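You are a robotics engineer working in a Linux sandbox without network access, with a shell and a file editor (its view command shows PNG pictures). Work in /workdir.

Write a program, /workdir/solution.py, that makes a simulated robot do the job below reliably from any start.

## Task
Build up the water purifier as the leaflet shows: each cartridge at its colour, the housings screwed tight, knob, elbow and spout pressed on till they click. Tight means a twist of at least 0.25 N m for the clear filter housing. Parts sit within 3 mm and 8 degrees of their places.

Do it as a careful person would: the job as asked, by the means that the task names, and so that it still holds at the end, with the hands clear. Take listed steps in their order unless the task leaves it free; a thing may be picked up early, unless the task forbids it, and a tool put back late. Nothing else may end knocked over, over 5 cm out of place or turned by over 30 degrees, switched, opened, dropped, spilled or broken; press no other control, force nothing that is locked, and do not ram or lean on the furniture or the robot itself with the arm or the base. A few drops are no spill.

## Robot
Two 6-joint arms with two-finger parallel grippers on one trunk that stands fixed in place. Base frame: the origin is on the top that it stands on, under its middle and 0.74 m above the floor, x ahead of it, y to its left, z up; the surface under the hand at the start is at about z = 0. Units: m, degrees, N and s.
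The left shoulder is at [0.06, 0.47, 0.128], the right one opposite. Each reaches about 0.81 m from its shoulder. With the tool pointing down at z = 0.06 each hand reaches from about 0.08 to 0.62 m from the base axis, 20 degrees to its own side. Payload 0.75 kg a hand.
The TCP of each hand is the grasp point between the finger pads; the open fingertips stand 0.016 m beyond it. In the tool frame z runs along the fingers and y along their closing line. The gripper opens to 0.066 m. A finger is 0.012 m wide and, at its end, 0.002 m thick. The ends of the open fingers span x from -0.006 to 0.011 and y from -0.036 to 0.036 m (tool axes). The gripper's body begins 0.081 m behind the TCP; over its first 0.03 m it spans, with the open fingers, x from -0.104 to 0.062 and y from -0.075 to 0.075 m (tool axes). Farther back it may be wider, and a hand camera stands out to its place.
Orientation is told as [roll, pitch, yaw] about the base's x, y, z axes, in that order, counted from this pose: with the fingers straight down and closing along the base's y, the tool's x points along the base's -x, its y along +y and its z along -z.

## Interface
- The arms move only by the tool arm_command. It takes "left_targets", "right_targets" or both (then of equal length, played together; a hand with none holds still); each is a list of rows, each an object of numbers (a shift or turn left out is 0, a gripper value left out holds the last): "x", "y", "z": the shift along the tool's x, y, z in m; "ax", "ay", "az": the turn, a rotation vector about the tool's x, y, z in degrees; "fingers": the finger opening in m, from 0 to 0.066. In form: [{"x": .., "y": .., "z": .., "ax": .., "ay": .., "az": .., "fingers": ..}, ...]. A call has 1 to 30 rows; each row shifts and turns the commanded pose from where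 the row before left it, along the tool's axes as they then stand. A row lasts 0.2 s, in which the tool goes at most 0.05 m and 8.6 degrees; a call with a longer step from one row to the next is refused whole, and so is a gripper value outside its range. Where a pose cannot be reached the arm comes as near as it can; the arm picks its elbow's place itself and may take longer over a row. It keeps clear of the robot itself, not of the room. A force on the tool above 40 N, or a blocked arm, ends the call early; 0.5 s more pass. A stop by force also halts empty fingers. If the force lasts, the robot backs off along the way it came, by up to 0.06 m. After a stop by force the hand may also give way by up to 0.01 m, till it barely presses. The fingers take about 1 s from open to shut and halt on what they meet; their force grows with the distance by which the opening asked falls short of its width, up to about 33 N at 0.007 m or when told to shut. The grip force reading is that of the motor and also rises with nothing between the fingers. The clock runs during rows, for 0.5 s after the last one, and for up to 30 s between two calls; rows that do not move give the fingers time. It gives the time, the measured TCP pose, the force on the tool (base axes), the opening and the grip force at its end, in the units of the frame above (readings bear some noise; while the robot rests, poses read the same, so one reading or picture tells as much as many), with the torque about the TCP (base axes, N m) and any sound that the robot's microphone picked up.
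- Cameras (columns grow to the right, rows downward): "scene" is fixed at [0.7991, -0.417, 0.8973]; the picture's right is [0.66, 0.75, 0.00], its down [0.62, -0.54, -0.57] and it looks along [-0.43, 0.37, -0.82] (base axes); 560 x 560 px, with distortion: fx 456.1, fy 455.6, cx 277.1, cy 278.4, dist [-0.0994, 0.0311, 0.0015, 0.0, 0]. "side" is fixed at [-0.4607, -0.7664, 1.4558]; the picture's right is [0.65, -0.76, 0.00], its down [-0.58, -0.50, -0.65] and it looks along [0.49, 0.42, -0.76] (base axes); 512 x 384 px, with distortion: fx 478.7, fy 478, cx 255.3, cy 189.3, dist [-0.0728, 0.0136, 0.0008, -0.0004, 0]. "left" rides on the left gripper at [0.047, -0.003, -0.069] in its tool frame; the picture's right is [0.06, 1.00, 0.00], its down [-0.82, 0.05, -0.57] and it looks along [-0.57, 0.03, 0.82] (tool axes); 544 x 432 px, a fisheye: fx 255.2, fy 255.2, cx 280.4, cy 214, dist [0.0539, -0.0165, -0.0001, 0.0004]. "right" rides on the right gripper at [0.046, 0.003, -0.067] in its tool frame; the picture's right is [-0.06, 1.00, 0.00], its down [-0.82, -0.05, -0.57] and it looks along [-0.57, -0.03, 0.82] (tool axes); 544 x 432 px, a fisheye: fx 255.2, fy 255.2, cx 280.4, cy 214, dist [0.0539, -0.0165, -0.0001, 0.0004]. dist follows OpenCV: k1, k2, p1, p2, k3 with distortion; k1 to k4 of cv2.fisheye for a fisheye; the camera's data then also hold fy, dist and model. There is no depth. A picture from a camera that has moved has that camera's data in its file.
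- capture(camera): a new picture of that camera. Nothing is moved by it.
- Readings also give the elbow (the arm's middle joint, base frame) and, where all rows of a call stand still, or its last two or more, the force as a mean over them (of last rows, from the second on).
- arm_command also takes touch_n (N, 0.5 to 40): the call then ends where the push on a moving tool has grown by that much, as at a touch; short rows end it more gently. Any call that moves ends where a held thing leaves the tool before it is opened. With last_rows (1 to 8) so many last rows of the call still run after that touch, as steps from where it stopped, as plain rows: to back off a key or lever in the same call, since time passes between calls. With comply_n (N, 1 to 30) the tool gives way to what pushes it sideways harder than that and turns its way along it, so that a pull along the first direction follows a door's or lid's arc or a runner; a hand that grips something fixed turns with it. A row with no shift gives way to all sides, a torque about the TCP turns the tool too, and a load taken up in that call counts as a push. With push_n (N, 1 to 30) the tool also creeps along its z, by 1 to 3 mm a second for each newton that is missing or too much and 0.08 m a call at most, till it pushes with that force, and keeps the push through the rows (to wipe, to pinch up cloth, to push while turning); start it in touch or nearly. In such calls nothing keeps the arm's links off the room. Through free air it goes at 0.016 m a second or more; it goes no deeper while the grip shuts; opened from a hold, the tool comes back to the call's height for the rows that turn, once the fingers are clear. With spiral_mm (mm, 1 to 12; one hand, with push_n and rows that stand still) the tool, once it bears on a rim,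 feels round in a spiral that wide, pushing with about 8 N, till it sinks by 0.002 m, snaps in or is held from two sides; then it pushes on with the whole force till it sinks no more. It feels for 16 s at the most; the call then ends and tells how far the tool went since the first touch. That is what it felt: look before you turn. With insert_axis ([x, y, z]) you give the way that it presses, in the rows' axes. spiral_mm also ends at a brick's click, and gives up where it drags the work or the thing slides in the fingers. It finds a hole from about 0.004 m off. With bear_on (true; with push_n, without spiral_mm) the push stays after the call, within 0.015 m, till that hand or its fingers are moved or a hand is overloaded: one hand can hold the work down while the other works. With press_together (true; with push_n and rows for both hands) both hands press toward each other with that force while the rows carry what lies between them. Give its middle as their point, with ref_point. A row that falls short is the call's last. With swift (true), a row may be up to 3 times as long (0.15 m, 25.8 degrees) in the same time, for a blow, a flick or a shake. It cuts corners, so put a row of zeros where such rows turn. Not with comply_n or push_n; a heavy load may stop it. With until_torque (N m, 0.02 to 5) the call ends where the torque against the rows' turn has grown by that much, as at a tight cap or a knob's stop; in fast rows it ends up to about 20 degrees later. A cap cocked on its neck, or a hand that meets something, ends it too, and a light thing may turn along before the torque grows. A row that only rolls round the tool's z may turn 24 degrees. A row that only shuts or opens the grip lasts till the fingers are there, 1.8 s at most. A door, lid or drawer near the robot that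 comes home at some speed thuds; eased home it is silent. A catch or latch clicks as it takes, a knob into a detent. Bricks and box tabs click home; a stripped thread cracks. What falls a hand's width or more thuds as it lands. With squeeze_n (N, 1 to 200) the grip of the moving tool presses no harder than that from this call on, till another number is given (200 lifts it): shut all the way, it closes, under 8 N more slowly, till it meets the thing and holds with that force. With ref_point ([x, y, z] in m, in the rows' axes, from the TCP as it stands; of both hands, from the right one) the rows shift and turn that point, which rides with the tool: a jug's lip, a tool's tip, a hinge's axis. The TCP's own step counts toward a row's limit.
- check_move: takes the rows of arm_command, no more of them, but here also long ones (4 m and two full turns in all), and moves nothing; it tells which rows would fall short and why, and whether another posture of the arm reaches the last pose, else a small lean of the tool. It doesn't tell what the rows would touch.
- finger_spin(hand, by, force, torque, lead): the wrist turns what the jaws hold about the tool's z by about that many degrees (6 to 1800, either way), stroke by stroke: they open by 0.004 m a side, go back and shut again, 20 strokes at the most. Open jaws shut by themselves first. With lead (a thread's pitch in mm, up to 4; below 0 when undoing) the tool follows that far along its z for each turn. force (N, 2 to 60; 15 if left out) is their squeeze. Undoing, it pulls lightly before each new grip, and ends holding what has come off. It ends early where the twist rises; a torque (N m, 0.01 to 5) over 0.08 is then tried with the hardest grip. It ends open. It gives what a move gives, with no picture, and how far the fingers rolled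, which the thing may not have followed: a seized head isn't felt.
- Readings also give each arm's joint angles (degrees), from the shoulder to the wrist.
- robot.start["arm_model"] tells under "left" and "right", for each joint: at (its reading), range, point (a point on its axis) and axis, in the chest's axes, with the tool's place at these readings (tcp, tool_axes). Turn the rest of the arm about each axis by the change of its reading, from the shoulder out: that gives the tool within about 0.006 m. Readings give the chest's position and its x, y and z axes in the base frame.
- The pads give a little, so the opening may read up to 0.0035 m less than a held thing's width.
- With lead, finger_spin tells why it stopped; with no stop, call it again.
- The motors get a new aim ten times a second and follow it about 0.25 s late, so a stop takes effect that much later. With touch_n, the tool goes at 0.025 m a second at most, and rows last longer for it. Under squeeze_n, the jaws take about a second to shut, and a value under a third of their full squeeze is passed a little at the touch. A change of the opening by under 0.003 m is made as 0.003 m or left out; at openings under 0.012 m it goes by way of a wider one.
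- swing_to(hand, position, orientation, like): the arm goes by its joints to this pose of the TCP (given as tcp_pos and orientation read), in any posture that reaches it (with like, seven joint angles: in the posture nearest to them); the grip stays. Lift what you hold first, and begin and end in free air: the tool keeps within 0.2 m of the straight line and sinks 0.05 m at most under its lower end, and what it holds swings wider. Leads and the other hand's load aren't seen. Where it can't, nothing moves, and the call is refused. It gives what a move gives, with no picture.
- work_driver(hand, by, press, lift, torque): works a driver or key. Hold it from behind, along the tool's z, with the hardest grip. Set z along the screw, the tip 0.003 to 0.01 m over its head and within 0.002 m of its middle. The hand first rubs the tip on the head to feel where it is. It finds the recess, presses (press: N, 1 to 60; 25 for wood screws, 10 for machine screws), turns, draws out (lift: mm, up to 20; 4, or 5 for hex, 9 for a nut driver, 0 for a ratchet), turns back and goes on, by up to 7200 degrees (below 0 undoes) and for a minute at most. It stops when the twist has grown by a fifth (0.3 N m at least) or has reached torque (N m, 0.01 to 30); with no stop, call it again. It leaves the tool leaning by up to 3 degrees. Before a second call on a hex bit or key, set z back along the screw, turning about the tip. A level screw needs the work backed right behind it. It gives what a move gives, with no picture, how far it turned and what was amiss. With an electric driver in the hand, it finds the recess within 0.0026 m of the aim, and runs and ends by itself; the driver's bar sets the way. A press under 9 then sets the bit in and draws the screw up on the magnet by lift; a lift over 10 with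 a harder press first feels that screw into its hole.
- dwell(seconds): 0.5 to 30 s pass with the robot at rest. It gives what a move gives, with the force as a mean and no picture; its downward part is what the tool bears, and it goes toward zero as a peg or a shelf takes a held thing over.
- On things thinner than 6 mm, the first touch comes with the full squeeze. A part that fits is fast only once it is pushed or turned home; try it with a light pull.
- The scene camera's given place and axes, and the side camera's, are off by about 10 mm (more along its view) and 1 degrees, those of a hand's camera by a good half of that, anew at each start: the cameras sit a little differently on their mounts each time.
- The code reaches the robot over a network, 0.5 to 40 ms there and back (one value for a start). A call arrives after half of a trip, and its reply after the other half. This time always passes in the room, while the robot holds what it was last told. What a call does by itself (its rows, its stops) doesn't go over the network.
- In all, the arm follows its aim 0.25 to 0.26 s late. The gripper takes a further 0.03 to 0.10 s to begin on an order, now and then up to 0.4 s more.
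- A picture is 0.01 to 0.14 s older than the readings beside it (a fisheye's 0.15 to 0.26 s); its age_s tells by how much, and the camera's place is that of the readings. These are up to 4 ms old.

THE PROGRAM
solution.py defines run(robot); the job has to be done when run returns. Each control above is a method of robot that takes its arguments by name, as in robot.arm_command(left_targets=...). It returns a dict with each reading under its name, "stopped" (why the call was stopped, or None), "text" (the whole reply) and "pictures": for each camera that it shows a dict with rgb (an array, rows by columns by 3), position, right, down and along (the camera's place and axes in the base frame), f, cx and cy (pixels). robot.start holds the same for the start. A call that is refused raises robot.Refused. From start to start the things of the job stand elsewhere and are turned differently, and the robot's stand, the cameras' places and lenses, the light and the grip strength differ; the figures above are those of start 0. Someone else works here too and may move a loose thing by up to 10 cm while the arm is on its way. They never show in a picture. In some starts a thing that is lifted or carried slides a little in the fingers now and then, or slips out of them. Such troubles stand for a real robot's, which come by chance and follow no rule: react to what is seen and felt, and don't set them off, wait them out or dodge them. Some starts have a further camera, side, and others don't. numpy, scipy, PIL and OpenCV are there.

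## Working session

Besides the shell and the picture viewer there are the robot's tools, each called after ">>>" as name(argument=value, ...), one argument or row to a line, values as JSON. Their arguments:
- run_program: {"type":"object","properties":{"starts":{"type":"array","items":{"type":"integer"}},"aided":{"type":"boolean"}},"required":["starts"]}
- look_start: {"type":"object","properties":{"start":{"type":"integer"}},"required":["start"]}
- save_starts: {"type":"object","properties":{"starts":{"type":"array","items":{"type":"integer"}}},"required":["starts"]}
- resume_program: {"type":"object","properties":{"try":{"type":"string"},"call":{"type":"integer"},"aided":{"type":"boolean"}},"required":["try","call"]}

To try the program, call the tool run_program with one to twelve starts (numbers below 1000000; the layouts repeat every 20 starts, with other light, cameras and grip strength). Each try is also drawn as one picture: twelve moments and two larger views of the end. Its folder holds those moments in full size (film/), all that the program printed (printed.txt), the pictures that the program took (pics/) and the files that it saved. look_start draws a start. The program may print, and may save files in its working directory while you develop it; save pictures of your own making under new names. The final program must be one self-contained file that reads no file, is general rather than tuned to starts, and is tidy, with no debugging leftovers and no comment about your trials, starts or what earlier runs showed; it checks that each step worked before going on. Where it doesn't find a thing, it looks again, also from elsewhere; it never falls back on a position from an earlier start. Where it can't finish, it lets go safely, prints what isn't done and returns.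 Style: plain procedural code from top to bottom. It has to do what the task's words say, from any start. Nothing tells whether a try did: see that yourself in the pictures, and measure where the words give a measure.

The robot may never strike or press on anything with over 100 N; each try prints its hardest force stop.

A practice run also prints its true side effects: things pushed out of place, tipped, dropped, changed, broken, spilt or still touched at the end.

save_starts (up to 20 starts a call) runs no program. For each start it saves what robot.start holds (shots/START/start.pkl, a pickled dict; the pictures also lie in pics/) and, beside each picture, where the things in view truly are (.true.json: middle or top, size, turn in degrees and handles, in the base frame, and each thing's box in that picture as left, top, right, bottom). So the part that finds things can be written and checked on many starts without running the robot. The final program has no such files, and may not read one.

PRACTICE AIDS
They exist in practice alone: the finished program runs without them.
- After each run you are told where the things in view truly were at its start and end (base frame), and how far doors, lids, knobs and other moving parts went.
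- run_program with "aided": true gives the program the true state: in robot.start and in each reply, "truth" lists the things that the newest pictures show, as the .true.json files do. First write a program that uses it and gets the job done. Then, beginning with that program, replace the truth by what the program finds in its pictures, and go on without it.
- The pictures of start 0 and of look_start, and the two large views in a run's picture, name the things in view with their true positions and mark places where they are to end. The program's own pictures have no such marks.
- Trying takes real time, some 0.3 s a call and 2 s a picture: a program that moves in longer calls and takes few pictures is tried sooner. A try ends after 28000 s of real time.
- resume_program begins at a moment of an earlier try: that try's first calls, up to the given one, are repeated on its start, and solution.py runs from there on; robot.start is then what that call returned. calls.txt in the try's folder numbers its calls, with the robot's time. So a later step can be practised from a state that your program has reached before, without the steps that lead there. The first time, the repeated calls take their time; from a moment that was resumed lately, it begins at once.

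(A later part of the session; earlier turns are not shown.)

```bash
cd /workdir && cat src/d_find.py src/dev1.py; cat build.py res.sh
```

```text
# ---------------------------------------------------------------- finding things

CELL = 0.002
BENCH = (0.06, 0.64, -0.70, 0.70)     # x and y ranges in which things are looked for
TRAY_TOP, RIM_TOP, FOOT_RADIUS = 0.004, 0.008, 0.1
LEAFLET_HALF, LEAFLET_LEAN = 0.21, 0.27

# Rows of marks by which the base is found, and how far behind its middle they lie.
BASE_MARKS = [([upright(SLAB[2], BOSS_TOP, 0.0233, "blue", x) for x, _ in BOSSES], BOSSES[0][1]),
              ([upright(SLAB[2], PORT_TOP, 0.006, "hole", x) for x, _ in (INLET, OUTLET)], INLET[1])]


def chart(views, area=BENCH):
    """A top view of an area that is drawn from several pictures, at any height."""
    xs, ys = np.arange(area[0], area[1], CELL), np.arange(area[2], area[3], CELL)
    return {"views": views, "corner": np.array([xs[0], ys[0]]), "cells": np.stack(np.meshgrid(xs, ys, indexing="ij"), -1),
            "rays": {}, "layers": {}}


def layer(sheet, tint, height):
    """The mean and the greatest likeness of a tint over the views, in the plane at this height."""
    level = round(height / CELL)
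    if level not in sheet["rays"]:
        coarse = sheet["cells"][::5, ::5]
        points, sheet["rays"][level] = np.dstack([coarse, np.full(coarse.shape[:2], level * CELL)]), []
        for view in sheet["views"]:
            eye = eye_pose(view)
            nearness = ramp(length(points - eye[:3, 3]), 0.62, 0.3) ** 2
            sheet["rays"][level].append(np.dstack([project(view["lens"], eye, points), nearness]).astype(np.float32))
    if (tint, level) not in sheet["layers"]:
        size = sheet["cells"].shape[1::-1]
        total, weights, best = (np.zeros(size[::-1], np.float32) for _ in range(3))
        for view, coarse in zip(sheet["views"], sheet["rays"][level]):
            fine = cv2.warpAffine(coarse, np.diag([5.0, 5.0, 0])[:2], size, borderMode=cv2.BORDER_REPLICATE)
            weight, value = sample(view["field"], fine) * fine[..., 2], sample(likeness_map(view, tint), fine)
            total, weights, best = total + weight * value, weights + weight, np.maximum(best, value * (weight > 0.1))
        sheet["layers"][tint, level] = total / (weights + 0.1), best
    return sheet["layers"][tint, level]


def match_map(sheet, shape, pose):
    """How well a thing, turned and raised as the pose says, matches at each cell."""
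    group = solids(shape, pose)
    ends = np.concatenate([group["start"], group["start"] + group["axis"] * group["length"][:, None]])
    steps = np.arange(0, length(ends[:, :2]).max() + group["radius"].max() + 0.008, CELL)
    steps = np.concatenate([-steps[:0:-1], steps])
    cells = np.stack(np.meshgrid(steps, steps, indexing="ij"), -1).reshape(-1, 2)
    product, tints = 1, sorted(set(group["tint"]) - {"None"})
    for tint in tints:
        own, score = group["tint"] == tint, 0
        low, high = ends[np.tile(own, 2), 2].min(), ends[np.tile(own, 2), 2].max()
        shares = (0.97,) if tint == "hole" else (0.6,) if high - low < 0.025 else (0.35, 0.65, 0.95)
        for height in CELL * np.round((low + (high - low) * np.array(shares)) / CELL):
            apart = distances(np.column_stack([cells, np.full(len(cells), height)]), group)
            inside = (apart[:, own].min(1) < 0) & ((apart[:, group["tint"] == "hole"] > 0.002).all(1) | (tint == "hole"))
            around = (apart[:, own].min(1) > 0.002) & (apart[:, own].min(1) < 0.008)
            if tint == "clear":
                around &= apart.min(1) > 0.002
            contrast = 1 if tint in ("steel", "collar", "dim", "black") else 0.6
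            kernel = inside / max(inside.sum(), 1) - contrast * around / max(around.sum(), 1)
            score = score + cv2.filter2D(layer(sheet, tint, height)[0], -1, kernel.reshape(len(steps), -1).astype(np.float32),
                                         borderType=cv2.BORDER_CONSTANT) / len(shares)
        product = product * np.maximum(cv2.dilate(score, np.ones((5, 5))) if tint in ("steel", "dim") else score, 0.03)
    return product ** (1 / len(tints))


def peaks(sheet, scores):
    """The best cells of several score maps, as (score, x, y, number of the map)."""
    best = np.max(scores, 0)
    rows, columns = np.nonzero((best == cv2.dilate(best, np.ones((13, 13), np.uint8))) & (best > 0.12))
    found = [(best[r, c], *sheet["cells"][r, c], int(np.argmax([score[r, c] for score in scores]))) for r, c in zip(rows, columns)]
    return sorted(found, reverse=True)


def nearest_views(views, point, count=6):
    def shows(view):
        return in_sight(view, point) and sample(view["field"], project(view["lens"], eye_pose(view), point)[None, None])[0, 0] > 0

    return sorted(filter(shows, views), key=lambda view: length(eye_pose(view)[:3, 3] - point))[:count]


def solids_of(things):
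    return joined([solids(shape_of(thing["kind"]), thing["pose"]) for thing in things]) if things else None


def all_but(thing):
    """The solids of the base and of the other things that are known."""
    return solids_of([{"kind": "base", "pose": world["base"]}] + [other for other in world["things"] if other is not thing])


def centre_of(thing):
    return carry(thing["pose"], middle_of(thing["kind"]))


def overlaps(kind, pose, others):
    own = solids(SHAPES[kind], pose)
    cores = np.concatenate([own["start"] + own["axis"] * own["length"][:, None] * share for share in (0.1, 0.5, 0.9)])
    return others is not None and distances(cores, others).min() < 0


def floors_under(point):
    """The heights of what a loose thing could lie on here, from low to high. A stopper may rest on its cartridge."""
    local = carry(invert(world["base"]), point)[:2]
    if world["begun"] == "stopper" and length(local - BOSSES).min() < 0.019:
        return [SLAB[2], CARTRIDGE_TOP]
    return [SLAB[2] if np.all(np.abs(local) < SLAB[:2]) else TRAY_TOP]


def wobble(kind):
    """By how many degrees a resting thing may lean from its posture."""
    return 2 if kind in ("elbow", "knob", "holder") else 8


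def candidates(sheet, kind, count, others, floor=TRAY_TOP):
    """Fitted poses of things of this kind that lie on this floor in the charted area, each with a merit."""
    def possible(seed):
        centre = carry(seed[1], middle_of(kind))
        free = leaflet_distance(centre[None])[0] > 0 and min(length(centre[:2] - at[:2]) for at in SHOULDER.values()) > FOOT_RADIUS
        return free and floor in floors_under(centre) and not overlaps(kind, seed[1], others)

    found = []
    for rank, (axes, height, bearings, odds) in enumerate(POSTURES[kind]):
        poses = [frame([0, 0, height + floor], about_z(360 * k / bearings) @ axes) for k in range(bearings)]
        poses = [shifted(pose, -(pose[:3, :3] @ middle_of(kind)) * [1, 1, 0]) for pose in poses]
        shape = TELLTALES.get(kind, SHAPES[kind]) if rank == 0 else SHAPES[kind]
        seeds = [(score, shifted(poses[number], [x, y, 0]))
                 for score, x, y, number in peaks(sheet, [match_map(sheet, shape, pose) for pose in poses])]
        for score, pose in itertools.islice(filter(possible, seeds), count + (6 if kind in ("knob", "spout") else 2)):
            views = nearest_views(sheet["views"], carry(pose, middle_of(kind)))
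            result = fit(kind, pose, views, [0.01, 0.01, 0.002, wobble(kind) / 3, wobble(kind) / 3, 25], (6, 4, 3, 2), others)
            doubts = sum(length(result["pivot"] - place) < 0.025 for name, place in world["decoys"] if name == kind)
            merit = odds * score * result["share"] ** (2 if kind == "knob" else 1) * 0.4 ** doubts
            found.append({**result, "kind": kind, "rank": rank, "odds": odds, "merit": merit})
    return found


def area_around(point, half):
    return point[0] - half, point[0] + half, point[1] - half, point[1] + half


def search(views):
    """Lists the loose things that are still wanted, the most telling kinds first."""
    world["sheet"], world["things"] = chart(views), []
    on_base = chart(views, area_around(world["base"][:3, 3], 0.16))
    for kinds in (("housing",), CARTRIDGES, ("ring",), ("stopper", "elbow"), ("spout",), ("knob",)):
        wanted, others = {kind: world["wanted"][kind] for kind in kinds}, all_but(None)
        found = [thing for kind in kinds if wanted[kind] for thing in candidates(world["sheet"], kind, wanted[kind], others)]
        found += [{**thing, "merit": 0.7 * thing["merit"]} for kind in kinds if wanted[kind] and world["begun"] == kind
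                  for floor in floors_under(carry(world["base"], [*BOSSES[0], 0])) for thing in candidates(on_base, kind, 0, others, floor)]
        for thing in sorted(found, key=lambda thing: -thing["merit"]):
            if wanted[thing["kind"]] and thing["merit"] > 0.05 and not overlaps(thing["kind"], thing["pose"], all_but(None)):
                wanted[thing["kind"]] -= 1
                world["things"].append(thing)
        drop_maps(views)
        world["sheet"]["layers"].clear()


def find_base(views):
    """The base's pose from the picture that shows it best, or None."""
    found, turns = [], [flat_pose(0, 0, yaw) for yaw in range(0, 180, 6)]
    for view, (shape, row) in itertools.product(views, BASE_MARKS):
        sheet = chart([view], (0.08, 0.6, -0.3, 0.3))
        for _, x, y, number in peaks(sheet, [match_map(sheet, shape, turn) for turn in turns])[:1]:
            for flip in (0, 180):
                pose = shifted(turns[number], [x, y, 0]) @ flat_pose(0, 0, flip) @ frame([0, -row, 0])
                found.append(fit("base", pose, [view], [0.03, 0.03, 0.03, 10, 10, 10], (10, 8, 5, 3, 2)))
        drop_maps([view])
    found = [result for result in found if result["share"] > 0.7 and result["support"] > 60]
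    return levelled(max(found, key=lambda result: result["support"] * result["share"] ** 4)["pose"]) if found else None


def levelled(pose):
    return flat_pose(pose[0, 3], pose[1, 3], bearing(pose[:, 0]))


def find_leaflet(views):
    """The middle of the leaflet's front foot: a wide patch beyond the work that has bare table before and beside it."""
    sheet = chart(views, (0.4, 0.72, -0.5, 0.5))
    x, y = np.abs(np.mgrid[-40:41, -125:126] * CELL) * np.stack([np.sign(np.arange(-40, 41))[:, None], np.ones((81, 1))])
    parts = [(x > 0) & (y < LEAFLET_HALF), (x < 0) & (x > -0.011) & (y < 0.12), (x > 0.02) & (y > LEAFLET_HALF)]
    kernel = sum(weight * part / part.sum() for weight, part in zip((-2, 0.7, 1.3), parts))
    score = cv2.filter2D(layer(sheet, "wood", 0)[0], -1, kernel.astype(np.float32))[:-45]
    return sheet["cells"][np.unravel_index(np.argmax(score), score.shape)]


def leaflet_distance(points):
    foot, middle = world["leaflet"]
    before, beside = foot + LEAFLET_LEAN * points[:, 2] - points[:, 0], np.abs(points[:, 1] - middle) - LEAFLET_HALF
    return np.minimum(np.maximum(before, beside), 0) + np.hypot(np.maximum(before, 0), np.maximum(beside, 0))

# ======== development only ========
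import pickle, time, traceback, builtins, base64, zlib
np.set_printoptions(suppress=True,linewidth=220,precision=1)
OUT=open('out.txt','w'); DEV={'truth':None,'n':0}; SHOTS=[]
def now(): return world['reply'].get('time_s',0)
def say(*a): builtins.print(f'{now():6.1f}',*a,file=OUT,flush=True)
def print(*a): builtins.print(*a); say('PRINT',*a)
NAME={'base':'base','black':'black filter','holder':'#'}
def truth(kind,near=None):
    T=[t for t in DEV['truth'] or [] if NAME.get(kind,kind) in t['name']]
    if T and near is not None: return min(T,key=lambda t:length(np.array(t['centre'])-near))
    return T[0] if T else None
def tbase():
    b=truth('base')
    if b: DEV['base']=flat_pose(*b['centre'][:2],b['yaw'])
    return DEV.get('base')
def tilt(p): return np.degrees(np.arccos(np.clip(p[2,2],-1,1)))
def cmp(kind,pose):
    c=carry(pose,middle_of(kind)); s=f'{kind} {c*1e3} y{bearing(pose[:,0]):.0f} t{tilt(pose):.0f}'
    B=tbase()
    if B is not None:
        g=world['base'][:3,3]-B[:3,3]; t=truth(kind,c-g)
        if t: s+=f" | err {(c-g-t['centre'])*1e3} y{t['yaw']} t{t['tilt']}"
    return s
def onb(kind,pose):
    c=carry(pose,middle_of(kind)); s=f'onbase {carry(invert(world["base"]),c)*1e3} t{tilt(pose):.1f}'; B=tbase()
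    if B is not None:
        t=truth(kind,c)
        if t: s+=f" | true {carry(invert(B),t['centre'])*1e3} y{wrap(t['yaw']-bearing(B[:,0])):.0f} t{t['tilt']} z{t['foot_top_z']}"
    return s
def force(h): r=world['reply']; return f"F{r[h+'_contact_force']} T{r[h+'_wrist_torque']} g{r[h+'_finger_gap']}"
def after(name,fn):
    old=globals()[name]
    def new(*a,**k):
        r=old(*a,**k)
        try: fn(r,*a,**k)
        except Exception: say('LOGERR',name,traceback.format_exc()[-300:])
        return r
    globals()[name]=new
def before(name,fn):
    old=globals()[name]
    def new(*a,**k):
        fn(*a,**k); return old(*a,**k)
    globals()[name]=new
def _call(r,name,**k):
    DEV['n']+=1
    if r.get('truth'): DEV['truth']=r['truth']
    if r['stopped'] or r.get('heard'): say('  !',name,(r['stopped'] or '')[:110],r.get('heard') or '')
    if 'spiral_mm' in k: say('  spiral',r['text'][-260:].replace('\n',' '))
    if 'short' in r['text'] or 'reach' in r['text']: say('  text',[l for l in r['text'].split('\n') if 'short' in l or 'reach' in l][0][:200])
after('call',_call)
def _look(v,h):
    v['id']=len(SHOTS); SHOTS.append(dict(hand=h,joints=v['joints'],gap=finger_gap(h),time=now(),pic={k:x for k,x in v['lens'].items() if k!='rgb'},truth=DEV['truth'],
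       state=pickle.dumps({k:world.get(k) for k in('calibration','mount','white','base','things','fitted','held','leaflet','wanted','decoys','begun')})))
after('look',_look)
FITS=[]
def _fit(r,kind,*a,**k): FITS.append((kind,round(r['share'],2),r['support']))
after('fit',_fit)
def bcmp():
    B=tbase(); b=world['base']
    return f"base {b[:2,3]*1e3} {bearing(b[:,0]):.1f}"+(f" | true {B[:2,3]*1e3} {bearing(B[:,0]):.0f}" if B is not None else '')
after('calibrate',lambda s:say('calibrated',len(world['sightings']),f'rms {np.sqrt(np.mean(s.fun[34:]**2)):.2f}',bcmp()))
after('search',lambda r,v:say('search',f'#{v[0]["id"]}',*[f"{t['kind'][:4]}{t['rank']}:{t['merit']:.2f}@{centre_of(t)[:2]*1e3//1}" for t in world['things']]))
after('choose_places',lambda r:say('places',r[0]*1e3,r[1][:2,3]*1e3,round(bearing(r[1][:,0]))))
after('plan_drag',lambda r,p:say('drag plan',len(r[1]),len(p)-1))
after('drag',lambda r,*a:say('dragged',bcmp()))
after('seek_base',lambda r:say('seek',bcmp()))
after('read_labels',lambda r,v:say('labels',r))
after('examine',lambda r,t:say(' examine',f'#{len(SHOTS)-2}',r,cmp(t['kind'],t['pose']),f"share {t.get('share',0):.2f}",t.get('racked') or '',FITS[-5:] if not r else ''))
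after('plan',lambda l,t,g:say(' plan',l['hand'],f"cost {l['cost']:.1f} final {l['final']} tilts",*[round(180-tilt(l[k]@l['grasp']['pose'])) for k in('before','after') if l[k] is not None],'point',l['grasp']['point']*1e3))
after('pick',lambda r,t,l:say(' picked',f'#{len(SHOTS)-1}',FITS[-1],cmp(t['kind'],load_of(l['hand'])['pose']),'g',finger_gap(l['hand'])))
def _rl0(h,v,b): DEV['ih']=world['held'][h]['in_hand'].copy()
def _rl(r,h,v,bb):
    l=load_of(h); a,b=DEV['ih'],world['held'][h]['in_hand']; m=middle_of(l['kind'])
    say('  load',f'#{v["id"]}',[f[1:] for f in FITS[-7 if bb else -3:] if f[0]==l['kind']][-1 if l['kind']=='ring' else 0:],'d',(carry(b,m)-carry(a,m))*1e3,spin_of(b[:3,:3]@a[:3,:3].T))
before('refit_load',_rl0); after('refit_load',_rl)
def _rb0(v,o=None): DEV['b0']=world['base'].copy()
before('refit_base',_rb0)
after('refit_base',lambda r,v,o=None:say('  base',f'#{v["id"]}',FITS[-1][1:],FITS[-1][1] and round(FITS[-1][2]/FITS[-1][1]),'d',(r['pose'][:3,3]-DEV['b0'][:3,3])*1e3,f"{wrap(bearing(r['pose'][:,0])-bearing(DEV['b0'][:,0])):.1f}"))
def lcmp(h): l=load_of(h); return onb(l['kind'],l['pose'])
after('line_up',lambda g,l,a=0:say(' lined up',lcmp(l['hand'])))
after('feel_down',lambda r,h,g,w:say('  felt',f'{r*1e3:.1f} wanted {w*1e3:.1f}',(carry(tool(h),foot_of(h))-carry(g,foot_of(h)))[:2]*1e3,force(h)) if r>=w else None)
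after('note_clutter',lambda r,s,t:say('  holders',[(centre_of(t)*1e3).round().tolist() for t in world['things'] if t['kind']=='holder']) if t['kind'] in SNAPS else None)
after('lower',lambda g,l:say(' lowered',lcmp(l['hand']),force(l['hand'])))
after('bear_down',lambda r,h,g,p,f:say('  bear',f,(carry(tool(h),p)-carry(g,p))*1e3,force(h),(truth(world['begun'],carry(g,p)) or {}).get('foot_top_z')))
after('release',lambda t,h:say(' released',onb(t['kind'],t['pose'])))
def _cmd(r,rows,**k):
    for h,R in rows.items():
        if set(R[0])<={'az','z'} and R[0] and (len(R)==1 or r['stopped']): say('  twist',f'{joints(h)[5]:.1f} z{tool(h)[2,3]*1e3:.1f}',force(h),(truth('housing',tool(h)[:3,3]) or {}).get('foot_top_z'))
after('command',_cmd)
after('screw_tight',lambda h,t,s:say(' screwed',onb('housing',world['base']@s),bcmp()))
after('thread_holds',lambda r,h:say('  thread',r,f'z{tool(h)[2,3]*1e3:.1f}',force(h),(truth('housing',tool(h)[:3,3]) or {}).get('foot_top_z')))
after('twist',lambda r,h,k:say('  stroke',r,k,f'{joints(h)[5]:.1f} z{tool(h)[2,3]*1e3:.1f}',force(h),(truth('housing',tool(h)[:3,3]) or {}).get('foot_top_z')))
after('push_collar',lambda h,t,s:say(' pushed',onb(t['kind'],world['base']@s)))
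after('push_home',lambda h,t,s:say(' pushed',onb(t['kind'],world['base']@s)))
ATTEMPTS=5
after('turn_in',lambda r,s,t:say('  turn',round(r,1),onb(t['kind'],t['pose'])) if t['kind'] not in ROUND else None)
after('sits_in',lambda r,k,p,s,h:say('  sits',r,(carry(invert(s)@p,middle_of(k))-middle_of(k))*1e3,spin_of((invert(s)@p)[:3,:3]) if k not in ROUND else round(tilt(p))) if length(p[:3,3]-s[:3,3])<0.03 else None)
after('confirm',lambda r,h,t,s,*a:say(' CONFIRMED' if not a else ' placed',r,FITS[-1],onb(t['kind'],t['pose'])))
def snapshot(tag):
    w={k:v for k,v in world.items() if k not in('robot','reply','sheet')}
    if 'sheet' in world:
        s=world['sheet']; w['sheet']=dict(cells=s['cells'].astype(np.float32),views=[],rays={0:[],1:[]},layers={k:tuple(np.round(x,1) for x in layer(s,k[0],k[1]*CELL)) for k in(('plain',1),('wood',0))}); drop_maps(s['views'])
    open(f'w_{now():.1f}.pkz','wb').write(zlib.compress(pickle.dumps((w,DEV.get('colours'),DEV.get('step',0)))))
def _build(name,kind,seat):
    say('=====',name,f'cpu {time.process_time():.0f} calls {DEV["n"]} pics {len(SHOTS)}'); snapshot(name); DEV['step']=DEV.get('step',0)+1
    if DEV['step']>LAST_STEP: raise Trouble('dev stop')
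before('build_on',_build)
after('prepare',lambda c:DEV.update(colours=c))
real_run=run
def run(robot):
    global begin,prepare,steps
    DEV['truth']=robot.start.get('truth'); key=min(SAVED,key=lambda k:abs(float(k)-robot.start['time_s'])) if SAVED and robot.start['time_s']>50 else None
    if key in SAVED:
        w,colours,step=pickle.loads(zlib.decompress(base64.b85decode(SAVED[key]))); DEV.update(colours=colours,step=step); all_steps=steps
        begin=lambda robot:world.update({'clutter':np.zeros((0,3)),**w},robot=robot,reply=robot.start); prepare=lambda:colours; steps=lambda c:all_steps(c)[step:]
    try: real_run(robot)
    except Exception: say(traceback.format_exc()); raise
    finally:
        say('END',f'cpu {time.process_time():.0f} calls {DEV["n"]} pics {len(SHOTS)}'); pickle.dump(SHOTS,open('shots.pkl','wb'))
import sys,glob,base64,re
src=''.join(open(f).read() for f in sorted(glob.glob('/workdir/src/[a-z]_*.py')))
if sys.argv[1]!='final':
    saved={re.search(r'w_([\d.]+)\.pkz',f)[1]:base64.b85encode(open(f,'rb').read()).decode() for f in sys.argv[2:]}
    src+=open('/workdir/src/dev1.py').read()+f'LAST_STEP={int(sys.argv[1])}\nSAVED={saved!r}\n'
import os
if os.environ.get('EXP'): src+=open('/workdir/src/exp_head.py').read()+open(os.environ['EXP']).read()
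compile(src,'s','exec'); open('/workdir/solution.py','w').write(src); print(len(src),src.count('\n'))
#!/bin/bash
# res.sh run time laststep
python3 build.py ${3:-15} runs/$1/w_$2.pkz; grep " $2 s" runs/$1/calls.txt
```

```bash
cd /workdir && ls runs | tail -50; grep -n "===== spout" -A70 runs/042_start77/out.txt | cut -c1-220
```

```text
021_start48
021_start49
021_start51
021_start54
021_start55
021_start56
021_start58
021_start59
022_start40
022_start45
022_start48
022_start55
023_start45
024_start45
025_start45
026_start45
027_start45
028_start45
029_start45
030_start45
031_start60
031_start61
031_start62
031_start63
031_start64
031_start66
031_start67
031_start68
032_start63
033_start63
034_start63
035_start65
035_start69
035_start70
035_start71
036_start70
037_start70
038_start70
039_start72
039_start73
039_start74
039_start75
039_start76
040_start74
041_start77
041_start78
041_start79
041_start80
041_start82
042_start77
1:1363.3 ===== spout cpu 1 calls 0 pics 0
2-1371.7   holders [[342.0, -298.0, 12.0], [348.0, -166.0, 11.0]]
3-1371.7  examine #0 True spout [ 314.2 -202.7   73.9] y-90 t3 | err [-0.5  0.7 -2.1] y-90.0 t3 share 0.87  
4-1371.7  plan right cost 1.0 final True tilts 3 0 point [ 0.  0. 60.]
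5-1385.7  picked #2 ('spout', 0.94, 116) spout [ 314.2 -202.7  100.6] y-90 t3 | err [ 0.5  0.6 20.6] y-90.0 t3 g 0.0079
6-1393.7   load #3 [(0.6, 18), (0.43, 15), (0.62, 24)] d [-0.1  0.2 -0.2] [-0.2 -0.5  0.3]
7-1393.7   base #3 (0.78, 81) 104 d [-0.7 -0.5 -0.3] -0.4
8-1398.9   load #4 [(0.61, 19), (0.82, 27), (0.7, 26)] d [-0.1 -0.   5.4] [ 0.  -0.8 -0. ]
9-1398.9   base #4 (0.77, 78) 101 d [-0.1 -0.  -0.2] -0.0
10-1403.7   load #5 [(0.52, 17), (0.77, 27), (0.49, 17)] d [-0.4  0.   4.6] [ 0.1 -0.4  0.2]
11-1403.7   base #5 (0.79, 77) 97 d [-0.1 -0.1 -0.2] 0.0
12-1408.9   load #6 [(0.78, 29), (0.84, 31), (0.65, 28)] d [0.2 0.  0.7] [-0.1  0.8  0.1]
13-1408.9   base #6 (0.75, 80) 107 d [ 0.1  0.  -0.2] 0.0
14-1411.9  lined up onbase [111.3 -69.1 110.8] t0.3 | true [110.5 -69.6 109. ] y0 t1 z[0.043, 0.174]
15-1419.5  lowered onbase [112.7 -67.2  97.6] t0.7 | true [112.3 -67.5  96. ] y0 t2 z[0.03, 0.162] F[6.0, 9.0, 13.2] T[-0.14, 0.23, -0.01] g0.0078
16-1420.4   bear 7 [-0.4 -1.9  4.2] F[-5.1, -5.7, 7.9] T[0.32, -0.06, 0.02] g0.0078 [0.028, 0.162]
17-1421.6   bear 13 [-0.3 -3.5  3.1] F[4.0, 4.6, 17.5] T[0.04, 0.09, -0.01] g0.0078 [0.027, 0.162]
18-1425.4  released onbase [112.1 -70.1  96.7] t0.3 | true [110.8 -72.6  95. ] y-1 t6 z[0.026, 0.163]
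19-1426.4   turn 0.0 onbase [112.1 -70.1  96.7] t0.3 | true [110.8 -72.6  95. ] y-1 t6 z[0.026, 0.163]
20-1426.4   base #7 (0.91, 103) 113 d [ 0.5  0.1 -0.6] 0.0
21-1426.4   sits True [-0.9 -5.4 -1. ] [ 6.  -0.5 -1.2]
22-1426.4  placed True ('spout', 0.47, 56) onbase [111.4 -68.3  93.8] t0.0 | true [110.8 -72.6  95. ] y-1 t6 z[0.026, 0.163]
23-1427.9 PRINT spout: the right hand does not reach there
24-1435.6   base #8 (0.75, 103) 137 d [-1.   0.6 -0.7] 0.2
25-1435.6 seek base [253.5   5.9] -4.6 | true [249.   4.] -5
26-1444.5   holders [[342.0, -298.0, 12.0], [348.0, -166.0, 11.0]]
27-1444.5  examine #9 True spout [359.  -77.1  91.7] y-7 t6 | err [ 1.5 -0.9 -3.3] y-6.0 t6 share 0.76  
28-1444.5   sits True [-0.3 -6.2 -1.1] [ 5.8  0.3 -2.2]
29-1459.7   bear 13 [-1.  -2.3 -3.9] F[9.0, 15.0, 25.8] T[0.52, 0.42, 0.01] g0.0078 [0.025, 0.162]
30-1461.5   ! arm_command stopped in row 5 (right hand): the force on the tool passed its limit at 46 N (the readings are from after the 
31-1461.5   bear 18 [-2.4 -3.3 -3.7] F[-3.5, -0.5, -0.1] T[-0.07, -0.25, -0.11] g0.0078 [0.027, 0.163]
32-1465.9   ! arm_command stopped in row 20 (right hand): the force on the tool passed its limit at 48 N (the readings are from after th 
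33-1465.9   bear 24 [-3.9 -4.3 -3.8] F[-3.7, -2.0, 1.1] T[-0.05, -0.22, -0.16] g0.0078 [0.026, 0.163]
34-1470.5   ! arm_command stopped in row 20 (right hand): the force on the tool passed its limit at 47 N (the readings are from after th 
35-1470.5   bear 30 [-5.4 -5.4 -3.9] F[-2.5, -2.1, -0.2] T[-0.06, -0.27, -0.11] g0.0078 [0.026, 0.163]
36-1475.0   ! arm_command stopped in row 20 (right hand): the force on the tool passed its limit at 49 N (the readings are from after th 
37-1475.0   bear 35 [-6.8 -6.9 -3.8] F[-3.2, -1.4, 0.2] T[-0.06, -0.16, -0.07] g0.0078 [0.026, 0.163]
38-1480.2  pushed onbase [112.  -68.1  92.8] t0.0 | true [ 98.4 -68.7  95. ] y-25 t6 z[0.026, 0.163]
39-1480.2 PRINT spout: it did not click
40-1487.2   base #11 (0.74, 101) 136 d [ 0.1  0.1 -0.5] -0.0
41-1487.2 seek base [253.6   6. ] -4.6 | true [249.   4.] -5
42-1496.1  examine #12 False spout [359.  -77.1  91.7] y-7 t6 | err [13.4 -6.  -3.3] y-30.0 t6 share 0.76  [('spout', 0.5, 112), ('spout', 0.52, 124), ('spout', 0.4, 94), ('spout', 0.31, 77), ('spout', 0.55, 131)]
43-1548.5 search #14 spou0:0.09@[308. 603.]
44-1562.1  examine #32 False spout [308.6 603.5  72.3] y-63 t3 | err [-37.  674.5 -22.7] y-30.0 t6 share 0.40  [('spout', 0.28, 63), ('spout', 0.3, 73), ('spout', 0.29, 68), ('spout', 0.24, 58), ('spout', 0.23, 58)]
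45-1610.2 search #34 spou0:0.08@[336. 554.]
46-1624.8  examine #52 False spout [336.8 554.8  69.5] y104 t3 | err [ -8.8 625.8 -25.5] y-30.0 t6 share 0.42  [('spout', 0.28, 62), ('spout', 0.38, 77), ('spout', 0.33, 67), ('spout', 0.43, 86), ('spout', 0.38, 77)]
47-1676.2 search #54 spou0:0.08@[350. 605.]
48-1690.5  examine #72 False spout [350.  605.1  71.3] y60 t4 | err [  4.4 676.1 -23.7] y-30.0 t6 share 0.38  [('spout', 0.29, 70), ('spout', 0.39, 91), ('spout', 0.45, 104), ('spout', 0.38, 93), ('spout', 0.39, 90)]
49-1690.5 PRINT spout: it is not to be found
50-1697.6   base #74 (0.8, 103) 129 d [ 1.  -0.9 -0.5] 0.0
51-1697.6 seek base [254.6   5.1] -4.5 | true [249.   4.] -5
52-1697.6 PRINT spout: it is not to be found
53-1701.9   base #75 (0.85, 100) 118 d [-0.2  0.1 -0.4] -0.2
54-1701.9 seek base [254.4   5.2] -4.7 | true [249.   4.] -5
55-1701.9 PRINT spout: it is not to be found
56-1706.3   base #76 (0.83, 100) 120 d [-0.2 -0.2 -0.5] 0.1
57-1706.3 seek base [254.2   5. ] -4.6 | true [249.   4.] -5
58-1706.3 PRINT Stopped: it could not be fitted
59-1709.1 PRINT Not done: spout
60-1709.1 END cpu 32 calls 245 pics 77
```

```bash
cd /workdir && for r in runs/03[5-9]_* runs/04[01]_*; do if grep -q "===== spout" $r/out.txt 2>/dev/null; then echo "## $r"; sed -n '/===== spout/,$p' $r/out.txt | grep "bear\|  ! \|lowered\|released\|CONF\|PRINT\|plan\|picked" | cut -c1-200 | head -24; fi; done
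```

```text
## runs/035_start65
1313.6  plan right cost 1.1 final True tilts 3 0 point [ 0.  0. 60.]
1325.5  picked #173 ('spout', 0.84, 103) spout [ 359.1 -307.8  105.7] y-90 t2 | err [-1.2  0.3 -4.3] y-91.0 t3 g 0.0078
1343.4  lowered onbase [111.7 -68.1  92.8] t0.2 | true [112.1 -65.5  97. ] y0 t0 z[0.031, 0.162] F[4.4, 6.4, 6.8] T[-0.26, 0.28, 0.01] g0.0078
1344.7   bear 7 [-0.3 -1.2 -1.2] F[-3.5, -2.8, 7.2] T[0.37, -0.26, -0.02] g0.0078 [0.031, 0.162]
1345.8   bear 13 [-0.3 -2.4 -2.6] F[-1.8, -2.4, 13.6] T[0.29, -0.14, 0.01] g0.0078 [0.03, 0.162]
1346.7   bear 18 [-1.1 -4.8 -9. ] F[5.6, 5.1, 18.4] T[-0.21, 0.16, 0.04] g0.0078 [0.03, 0.162]
1348.0   ! arm_command  snap
1348.0   bear 24 [ -1.4  -8.3 -13.5] F[-5.0, -8.2, 22.7] T[-1.29, 0.42, 0.09] g0.0078 [0.028, 0.161]
1352.1  released onbase [112.  -71.   81.1] t1.5 | true [112.1 -65.5  95. ] y0 t0 z[0.03, 0.161]
1353.2  CONFIRMED ('spout', 0.58, 71) onbase [112.6 -67.4  92.8] t0.0 | true [112.1 -65.5  95. ] y0 t0 z[0.03, 0.161]
1356.7 PRINT The purifier is built up.
## runs/035_start71
1375.2  plan right cost 1.0 final True tilts 4 0 point [ 0.  0. 60.]
1390.2  picked #176 ('spout', 0.92, 116) spout [ 302.6 -202.6  108.1] y-90 t3 | err [-1.4  0.5 -1.9] y-90.0 t3 g 0.0078
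1412.2  lowered onbase [112.9 -66.6  93.6] t0.2 | true [110.9 -66.4  97. ] y-2 t1 z[0.031, 0.163] F[6.6, 10.0, 4.8] T[-0.22, 0.09, -0.03] g0.0078
1413.5   bear 7 [-0.6  0.1 -1. ] F[6.4, 11.0, 13.7] T[-0.03, 0.3, -0.01] g0.0078 [0.031, 0.162]
1414.6   ! arm_command  snap
1414.6   bear 13 [-0.6 -0.4 -2.4] F[-2.2, -3.0, 13.7] T[0.34, -0.08, -0.03] g0.0078 [0.03, 0.161]
1418.6  released onbase [112.9 -67.5  92. ] t0.1 | true [111.  -67.4  95. ] y-2 t0 z[0.03, 0.161]
1419.6  CONFIRMED ('spout', 0.56, 67) onbase [111.3 -67.6  92.8] t0.0 | true [111.  -67.4  95. ] y-2 t0 z[0.03, 0.161]
1422.3 PRINT The purifier is built up.
## runs/038_start70
1306.0  plan right cost 1.0 final True tilts 3 0 point [ 0.  0. 60.]
1319.3  picked #16 ('spout', 0.9, 112) spout [ 306.7 -159.2  104.7] y-89 t3 | err [-0.8  0.  -4.3] y-89.0 t3 g 0.0077
1337.9  lowered onbase [111.9 -67.6  95. ] t0.5 | true [112.1 -67.8  96. ] y0 t1 z[0.03, 0.162] F[7.8, 11.8, 10.5] T[-0.37, 0.14, -0.05] g0.0077
1338.8   bear 7 [0.1 0.6 1.4] F[0.9, 0.2, 9.7] T[0.4, -0.11, 0.02] g0.0077 [0.03, 0.162]
1340.0   bear 13 [-0.2  0.1  1.4] F[2.1, 3.2, 15.5] T[0.34, -0.25, 0.03] g0.0077 [0.029, 0.162]
1340.9   ! arm_command  snap
1340.9   bear 18 [ 0.1  0.3 -0.1] F[-0.4, -1.3, 17.5] T[0.26, -0.11, -0.02] g0.0077 [0.029, 0.161]
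1345.0  released onbase [111.9 -68.   93.6] t0.2 | true [111.9 -65.9  95. ] y0 t0 z[0.03, 0.161]
1346.0  CONFIRMED True ('spout', 0.38, 47) onbase [112.1 -67.7  92.8] t0.0 | true [111.9 -65.9  95. ] y0 t0 z[0.03, 0.161]
1348.9 PRINT The purifier is built up.
## runs/039_start72
1333.2  plan right cost 1.0 final True tilts 3 0 point [ 0.  0. 60.]
1348.3  picked #163 ('spout', 0.88, 108) spout [ 307.3 -206.1  105.3] y-90 t3 | err [-2.1 -0.6 -4.7] y-91.0 t3 g 0.0078
1366.9  lowered onbase [111.3 -68.8  93.6] t0.3 | true [111.4 -68.2  96. ] y-1 t1 z[0.03, 0.162] F[1.8, 1.9, 3.4] T[-0.2, 0.23, -0.01] g0.0078
1368.0   bear 7 [-0.4 -1.2 -0.6] F[-1.9, -3.9, 6.9] T[0.27, -0.2, -0.05] g0.0078 [0.03, 0.162]
1369.2   bear 13 [-0.7 -3.2 -1.3] F[-4.9, -6.8, 13.4] T[0.22, -0.14, -0.04] g0.0078 [0.029, 0.162]
1370.1   bear 18 [-1.3 -7.  -7.8] F[-3.9, -6.7, 13.5] T[0.28, -0.17, -0.02] g0.0083 [0.026, 0.162]
1371.5   ! arm_command  snap
1371.5   bear 24 [ -1.2 -10.8 -13.4] F[2.8, 3.1, 27.9] T[-1.86, 1.03, -0.01] g0.0078 [0.027, 0.162]
1375.5  released onbase [111.8 -72.   81.1] t2.0 | true [111.4 -67.2  95. ] y-2 t0 z[0.03, 0.161]
1376.5  CONFIRMED True ('spout', 0.6, 65) onbase [112.4 -66.9  92.8] t0.0 | true [111.4 -67.2  95. ] y-2 t0 z[0.03, 0.161]
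1380.1 PRINT The purifier is built up.
## runs/039_start73
1408.4  plan right cost 1.0 final True tilts 4 0 point [ 0.  0. 60.]
1420.0  picked #200 ('spout', 0.92, 115) spout [ 358.2 -252.9   99. ] y-90 t3 | err [ 0.1  1.1 -7. ] y-89.0 t3 g 0.0077
1441.2  lowered onbase [111.7 -68.6  94.8] t0.2 | true [112.7 -67.6 100. ] y0 t1 z[0.034, 0.165] F[0.7, 1.4, 4.0] T[-0.27, 0.15, 0.01] g0.0077
1442.4   bear 7 [-0.4 -2.1 -2.2] F[-3.9, -5.1, 5.1] T[0.36, -0.21, 0.01] g0.0077 [0.03, 0.162]
1443.5   bear 13 [-0.6 -4.  -4.6] F[0.4, 0.3, 15.7] T[-0.05, 0.19, -0.02] g0.0077 [0.029, 0.162]
1444.6   bear 18 [ -0.9  -6.6 -11. ] F[0.7, 1.6, 18.8] T[-0.07, 0.22, -0.01] g0.0077 [0.028, 0.162]
1445.9   ! arm_command  snap
1445.9   bear 24 [ -0.7  -9.  -11.2] F[-1.6, -3.5, 29.7] T[-1.51, 0.85, -0.04] g0.0077 [0.028, 0.161]
1450.1  released onbase [111.7 -70.8  83. ] t1.2 | true [111.9 -65.9  95. ] y0 t0 z[0.03, 0.161]
1451.1  CONFIRMED True ('spout', 0.58, 62) onbase [111.5 -68.3  92.8] t0.0 | true [111.9 -65.9  95. ] y0 t0 z[0.03, 0.161]
1454.6 PRINT The purifier is built up.
## runs/039_start75
1504.0  plan right cost 1.0 final True tilts 2 0 point [ 0.  0. 60.]
1516.2  picked #206 ('spout', 0.91, 112) spout [ 303.4 -258.6  106.8] y-90 t2 | err [ 0.9 -1.5 -4.2] y-92.0 t3 g 0.0078
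1539.3  lowered onbase [113.2 -69.1  95.2] t0.2 | true [111.7 -64.9  99. ] y0 t0 z[0.033, 0.164] F[1.2, 0.5, 4.3] T[-0.25, 0.19, -0.01] g0.0078
1540.4   bear 7 [-0.3 -0.8 -0.9] F[-0.1, 0.3, 7.8] T[0.32, -0.22, -0.04] g0.0078 [0.031, 0.162]
1541.5   ! arm_command  snap
1541.5   bear 13 [ 0.3 -1.2 -2.3] F[6.8, 10.4, 17.7] T[-0.18, 0.21, 0.02] g0.0078 [0.03, 0.161]
1545.6  released onbase [113.4 -69.4  91.7] t0.2 | true [111.7 -64.9  95. ] y0 t0 z[0.03, 0.161]
1546.6  CONFIRMED True ('spout', 0.53, 62) onbase [111.1 -67.4  92.8] t0.0 | true [111.7 -64.9  95. ] y0 t0 z[0.03, 0.161]
1549.4 PRINT The purifier is built up.
## runs/039_start76
1348.8  plan right cost 1.1 final True tilts 3 0 point [ 0.  0. 60.]
1360.6  picked #173 ('spout', 0.77, 95) spout [ 294.3 -300.6  101.7] y-89 t3 | err [-1.1  1.2 -6.3] y-85.0 t3 g 0.0077
1383.0  lowered onbase [112.  -68.6  93.7] t0.1 | true [113.3 -67.4  98. ] y3 t1 z[0.032, 0.164] F[0.0, 0.4, 3.2] T[-0.34, 0.09, 0.0] g0.0077
1384.1   bear 7 [ 0.3 -0.4 -1.7] F[-0.5, -1.3, 7.2] T[0.46, -0.04, 0.01] g0.0077 [0.031, 0.162]
1385.2   bear 13 [ 0.2 -1.2 -1.9] F[5.7, 8.5, 19.0] T[-0.07, 0.13, -0.02] g0.0077 [0.03, 0.162]
1386.1   ! arm_command  snap
1386.1   bear 18 [ 0.8 -1.6 -3.1] F[0.1, -0.6, 18.5] T[0.35, -0.07, 0.02] g0.0077 [0.03, 0.161]
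1390.3  released onbase [112.  -69.3  90.4] t0.3 | true [113.2 -66.4  95. ] y3 t0 z[0.03, 0.161]
1391.3  CONFIRMED True ('spout', 0.66, 68) onbase [111.7 -68.1  92.8] t0.0 | true [113.2 -66.4  95. ] y3 t0 z[0.03, 0.161]
1394.1 PRINT Not done: housing 1 (fast, but it does not show straight)
## runs/041_start77
1374.0  plan right cost 1.0 final True tilts 3 0 point [ 0.  0. 60.]
1387.7  picked #167 ('spout', 0.9, 112) spout [ 314.5 -202.7  106.3] y-90 t3 | err [-0.2 -0.3 -2.7] y-90.0 t3 g 0.0078
1406.1  lowered onbase [112.1 -68.4  92.6] t0.3 | true [112.1 -69.3  96. ] y0 t2 z[0.03, 0.162] F[3.0, 4.1, 3.1] T[-0.25, 0.05, -0.01] g0.0078
1407.3   bear 7 [ 0.1 -0.5 -1.5] F[3.1, 3.2, 10.7] T[0.17, 0.06, 0.05] g0.0078 [0.03, 0.162]
1408.4   bear 13 [ 0.  -2.7 -2.6] F[3.4, 5.1, 17.7] T[0.23, 0.07, -0.04] g0.0079 [0.028, 0.162]
1409.4   bear 18 [-0.8 -6.3 -9.6] F[1.1, 0.2, 15.7] T[0.2, -0.05, -0.05] g0.008 [0.026, 0.162]
1410.7   bear 24 [ -1.6  -9.7 -16.2] F[-0.9, -2.2, 25.4] T[-0.13, 0.19, -0.02] g0.0078 [0.026, 0.162]
1412.5   ! arm_command stopped in row 4 (right hand): the force on the tool passed its limit at 40 N (the readings are from after the 
1412.5   bear 30 [ -2.  -12.9 -15.8] F[-4.0, -6.5, -0.5] T[0.19, -0.2, 0.01] g0.0078 [0.026, 0.162]
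1415.0   bear 35 [ -2.2 -15.9 -16.2] F[-7.3, -12.8, 33.6] T[-0.35, 0.46, -0.05] g0.0078 [0.026, 0.162]
1419.0  released onbase [111.8 -71.3  78.3] t1.9 | true [110.4 -73.5  95. ] y-2 t6 z[0.026, 0.163]
1419.0 PRINT spout: it did not click
1638.5 PRINT spout: it is not to be found
1645.6 PRINT spout: it is not to be found
1650.3 PRINT spout: it is not to be found
1654.7 PRINT spout: it is not to be found
1659.0 PRINT Stopped: it could not be fitted
1661.9 PRINT Not done: spout
## runs/041_start78
1459.5  plan right cost 1.0 final True tilts 3 0 point [ 0.  0. 60.]
1470.9  picked #194 ('spout', 0.92, 115) spout [ 303.2 -207.4  106. ] y-91 t3 | err [-3.7 -0.3 -4. ] y-89.0 t3 g 0.0076
1491.9  lowered onbase [112.3 -68.5  95.3] t0.2 | true [113.  -67.3  98. ] y1 t1 z[0.033, 0.164] F[0.5, 0.3, 4.5] T[-0.3, 0.3, 0.01] g0.0076
1493.0   bear 7 [-0.2 -0.8 -0.9] F[8.0, 10.4, 13.1] T[-0.17, 0.21, -0.04] g0.0076 [0.031, 0.162]
1494.2   bear 13 [-0.8 -1.8 -1.2] F[-2.2, -3.2, 14.3] T[0.38, -0.09, 0.02] g0.0076 [0.03, 0.162]
1495.1   ! arm_command  snap
1495.1   bear 18 [-0.8 -2.2 -2.2] F[-3.2, -3.8, 18.2] T[0.16, 0.01, -0.02] g0.0076 [0.029, 0.161]
1499.4  released onbase [111.4 -69.2  91.9] t0.1 | true [112.9 -66.3  95. ] y1 t0 z[0.03, 0.161]
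1500.4  CONFIRMED True ('spout', 0.51, 53) onbase [112.  -68.1  92.8] t0.0 | true [112.9 -66.3  95. ] y1 t0 z[0.03, 0.161]
1503.2 PRINT The purifier is built up.
## runs/041_start80
1370.7  plan right cost 1.0 final True tilts 3 0 point [ 0.  0. 60.]
1384.0  picked #184 ('spout', 0.88, 110) spout [ 362.5 -205.   101.8] y-89 t2 | err [ 0.9  1.2 -2.2] y-90.0 t3 g 0.0078
1402.2  lowered onbase [112.8 -68.1  95.3] t0.2 | true [111.7 -67.7  96. ] y0 t2 z[0.03, 0.162] F[1.8, 1.4, 5.2] T[-0.28, 0.25, -0.02] g0.0078
1403.4   bear 7 [0.4 0.3 1.1] F[0.3, 0.7, 8.9] T[0.36, -0.29, 0.04] g0.0078 [0.029, 0.162]
1404.5   ! arm_command  snap
1404.5   bear 13 [ 0.7  0.6 -0.3] F[2.7, 4.9, 14.3] T[0.08, 0.17, -0.03] g0.0078 [0.03, 0.161]
1408.3  released onbase [112.9 -68.   93.5] t0.2 | true [112.5 -65.6  95. ] y0 t0 z[0.03, 0.161]
1409.3  CONFIRMED True ('spout', 0.54, 58) onbase [111.1 -67.6  92.8] t0.0 | true [112.5 -65.6  95. ] y0 t0 z[0.03, 0.161]
1412.0 PRINT The purifier is built up.
```

```bash
cd /workdir && cat src/exp_head.py; echo ----; cat x_hold.py; echo ----; sed -n '/===== knob/,/===== spout/p' runs/041_start77/out.txt | grep "bear\|  ! " | cut -c1-200; grep -n "finger_section" -A12 src/c_eye.py | head -40
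```

```text
def run(robot):
    DEV['truth']=robot.start.get('truth')
    w,colours,step=pickle.loads(zlib.decompress(base64.b85decode(list(SAVED.values())[0]))); world.update({'clutter':np.zeros((0,3)),'bumps':[],**w},robot=robot,reply=robot.start)
    for h in HANDS: aim_where_it_is(h)
    try: experiment()
    except Exception: say(traceback.format_exc())
    finally: pickle.dump(SHOTS,open('shots.pkl','wb'))
def st(tag,h,kind,near):
    t=truth(kind,near); B=tbase(); say(tag,'tool',carry(invert(world['base']),tool(h)[:3,3])*1e3,f'q6 {joints(h)[5]:.0f}',force(h),'| true',carry(invert(B),t['centre'])*1e3,t['yaw'],t['tilt'],t['foot_top_z'])
----
def turn_test(kind,port,yaw0):
    global rise
    seat=frame([*port,PLUG_SEAT],about_z(yaw0))
    thing={'kind':kind,'pose':world['base']@seat,'share':0.6,'merit':1}; world['things'].append(thing)
    leg=plan(thing,{"poses":[world['base']@frame([*port,PLUG_SEAT])],"entry":0.013,'on_base':True}); h=leg['hand']
    keep=rise; rise=lambda *a:None
    try: pick(thing,leg)
    finally: rise=keep
    axis=carry(world['base'],[*port,0]); t0=tool(h); near=carry(world['base'],[*port,0.06])
    for a in (0,-4,-8,-12,-16,-20,-12,-4):
        g=frame(axis,about_z(a))@frame(-axis)@t0
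        glide({h:g},0.004); settle(h,g,tolerance=0.0001,tries=1)
        st(f'turn {a} got {wrap(bearing(tool(h)[:,1])-bearing(t0[:,1])):.1f}',h,kind,near); say('    ',bcmp())
    t=release(h); look(h); st('released',h,kind,near); forget(t)
def experiment():
    world.update(begun='elbow',searches=0)
    n=len(world['fitted'])
    try:
        build_on('elbow','elbow',frame([*INLET,PLUG_SEAT],about_z(14)))
        del world['fitted'][n:]
        turn_test('elbow',INLET,14)
    except Trouble as t: say('trouble',t)
    world['begun']=kind='spout'
    seat=frame([*OUTLET,PLUG_SEAT]); thing=locate(kind); leg=fetch(thing,[shifted(seat,0.001*UP)],0.013); h=leg['hand']
    g=leg['after']@invert(world['held'][h]['in_hand']); B=world['base'][:3,:3]; foot=foot_of(h)
    look(h); say('look',len(SHOTS)-1,'after pick',lcmp(h))
    def looks(tag,offs):
        for o in offs:
            glide({h:shifted(g,B@np.array(o))}); look(h); say('look',len(SHOTS)-1,tag,o,lcmp(h))
    travel(h,shifted(g,0.09*UP))
    looks('fresh',([0,0,.09],[0,-.03,.05],[0,-.05,.04],[.04,0,.04],[0,0,.035]))
    spot=shifted(g,B@[-0.04,-0.005,0])
    def touch(force,dy):
        glide({h:shifted(spot,0.035*UP)}); glide({h:shifted(spot,0.006*UP)},0.008); settle(h,shifted(spot,0.004*UP),foot); 
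        feel_down(h,spot,-0.02); st('touch',h,kind,spot[:3,3])
        bear_down(h,tool(h),foot,force)
        if dy: play({h:[joints_near(h,shifted(tool(h),B@[0,dy,0]),joints(h))+world['aim'][h]-joints(h)]},0.002)
        st('pressed',h,kind,spot[:3,3]); relax(h); glide({h:shifted(spot,0.035*UP)},0.008)
    touch(22,0); looks('slid',([0,0,.09],[0,-.05,.04]))
    touch(8,0.006); looks('pivot',([0,0,.09],[0,-.05,.04]))
    touch(8,-0.012); looks('pivot back',([0,0,.09],[0,-.05,.04]))
----
1269.2   bear 7 [ 2.1 -0.7 -1.2] F[-1.2, 3.0, 4.8] T[0.37, 0.01, -0.2] g0.0274 [0.035, 0.055]
1279.0   bear 7 [0.3 0.4 1.5] F[2.5, 5.5, 10.3] T[0.39, 0.05, -0.02] g0.0069 [0.035, 0.054]
1280.1   bear 13 [0.3 0.1 1.4] F[2.3, 7.0, 17.0] T[0.29, 0.09, -0.05] g0.0069 [0.035, 0.054]
1281.2   bear 18 [0.6 0.1 1.3] F[3.1, 7.1, 21.8] T[0.21, 0.14, -0.05] g0.0069 [0.035, 0.054]
1282.2   ! arm_command  snap
1282.2   bear 24 [ 0.4 -0.1  0.5] F[1.4, 2.0, 25.1] T[0.59, 0.21, -0.02] g0.0065 [0.034, 0.053]
1360.9   bear 7 [0.8 0.3 1.9] F[1.0, 3.3, 9.5] T[0.0, 0.07, -0.03] g0.0064 [0.029, 0.068]
1361.8   bear 13 [1.4 0.8 1.6] F[1.3, 5.8, 17.0] T[-0.1, 0.0, 0.02] g0.0064 [0.029, 0.068]
1362.8   ! arm_command  snap
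1362.8   bear 18 [2.8 1.9 1. ] F[2.3, 7.9, 21.7] T[-0.07, -0.05, -0.08] g0.0064 [0.03, 0.066]
37:def finger_section(depth, gap):
38-    """The x and y ranges of one finger at this z of the tool."""
39-    back = FINGERTIP - depth
40-    return ((max(-0.002 - 0.45 * back, -0.028), min(0.010 + 0.37 * back, 0.033)),
41-            (gap / 2, gap / 2 + min(0.002 + 0.38 * back, 0.025)))
42-
43-
44-def open_field(hand, lens, gap):
45-    """Where the picture shows the room, and neither the fingers nor the dark corners."""
46-    field = np.zeros(lens["rgb"].shape[:2], np.uint8)
47-    cv2.circle(field, (int(lens["cx"]), int(lens["cy"])), int(1.07 * lens["f"]), 1, -1)
48-    field[:3], field[-45:], field[:, :3], field[:, -3:] = 0, 0, 0, 0
49-    eye = true_mount(hand, world["calibration"][hand])
--
51:        corners = [(x, side * y, z) for z in (depth, depth - 0.008) for xs, ys in [finger_section(z, gap)]
52-                   for x in np.linspace(*xs, 4) for y in np.linspace(*ys, 3)]
53-        cv2.fillConvexPoly(field, cv2.convexHull(project(lens, eye, np.array(corners)).astype(np.int32)), 0)
54-    return cv2.erode(field, np.ones((7, 7), np.uint8)).astype(np.float32)
55-
56-
57-def view_of(hand, picture):
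58-    return {"hand": hand, "joints": read_joints(hand), "lens": picture, "maps": {},
59-            "field": open_field(hand, picture, finger_gap(hand))}
60-
61-
62-def look(hand):
63-    call("dwell", seconds=0.5)
```

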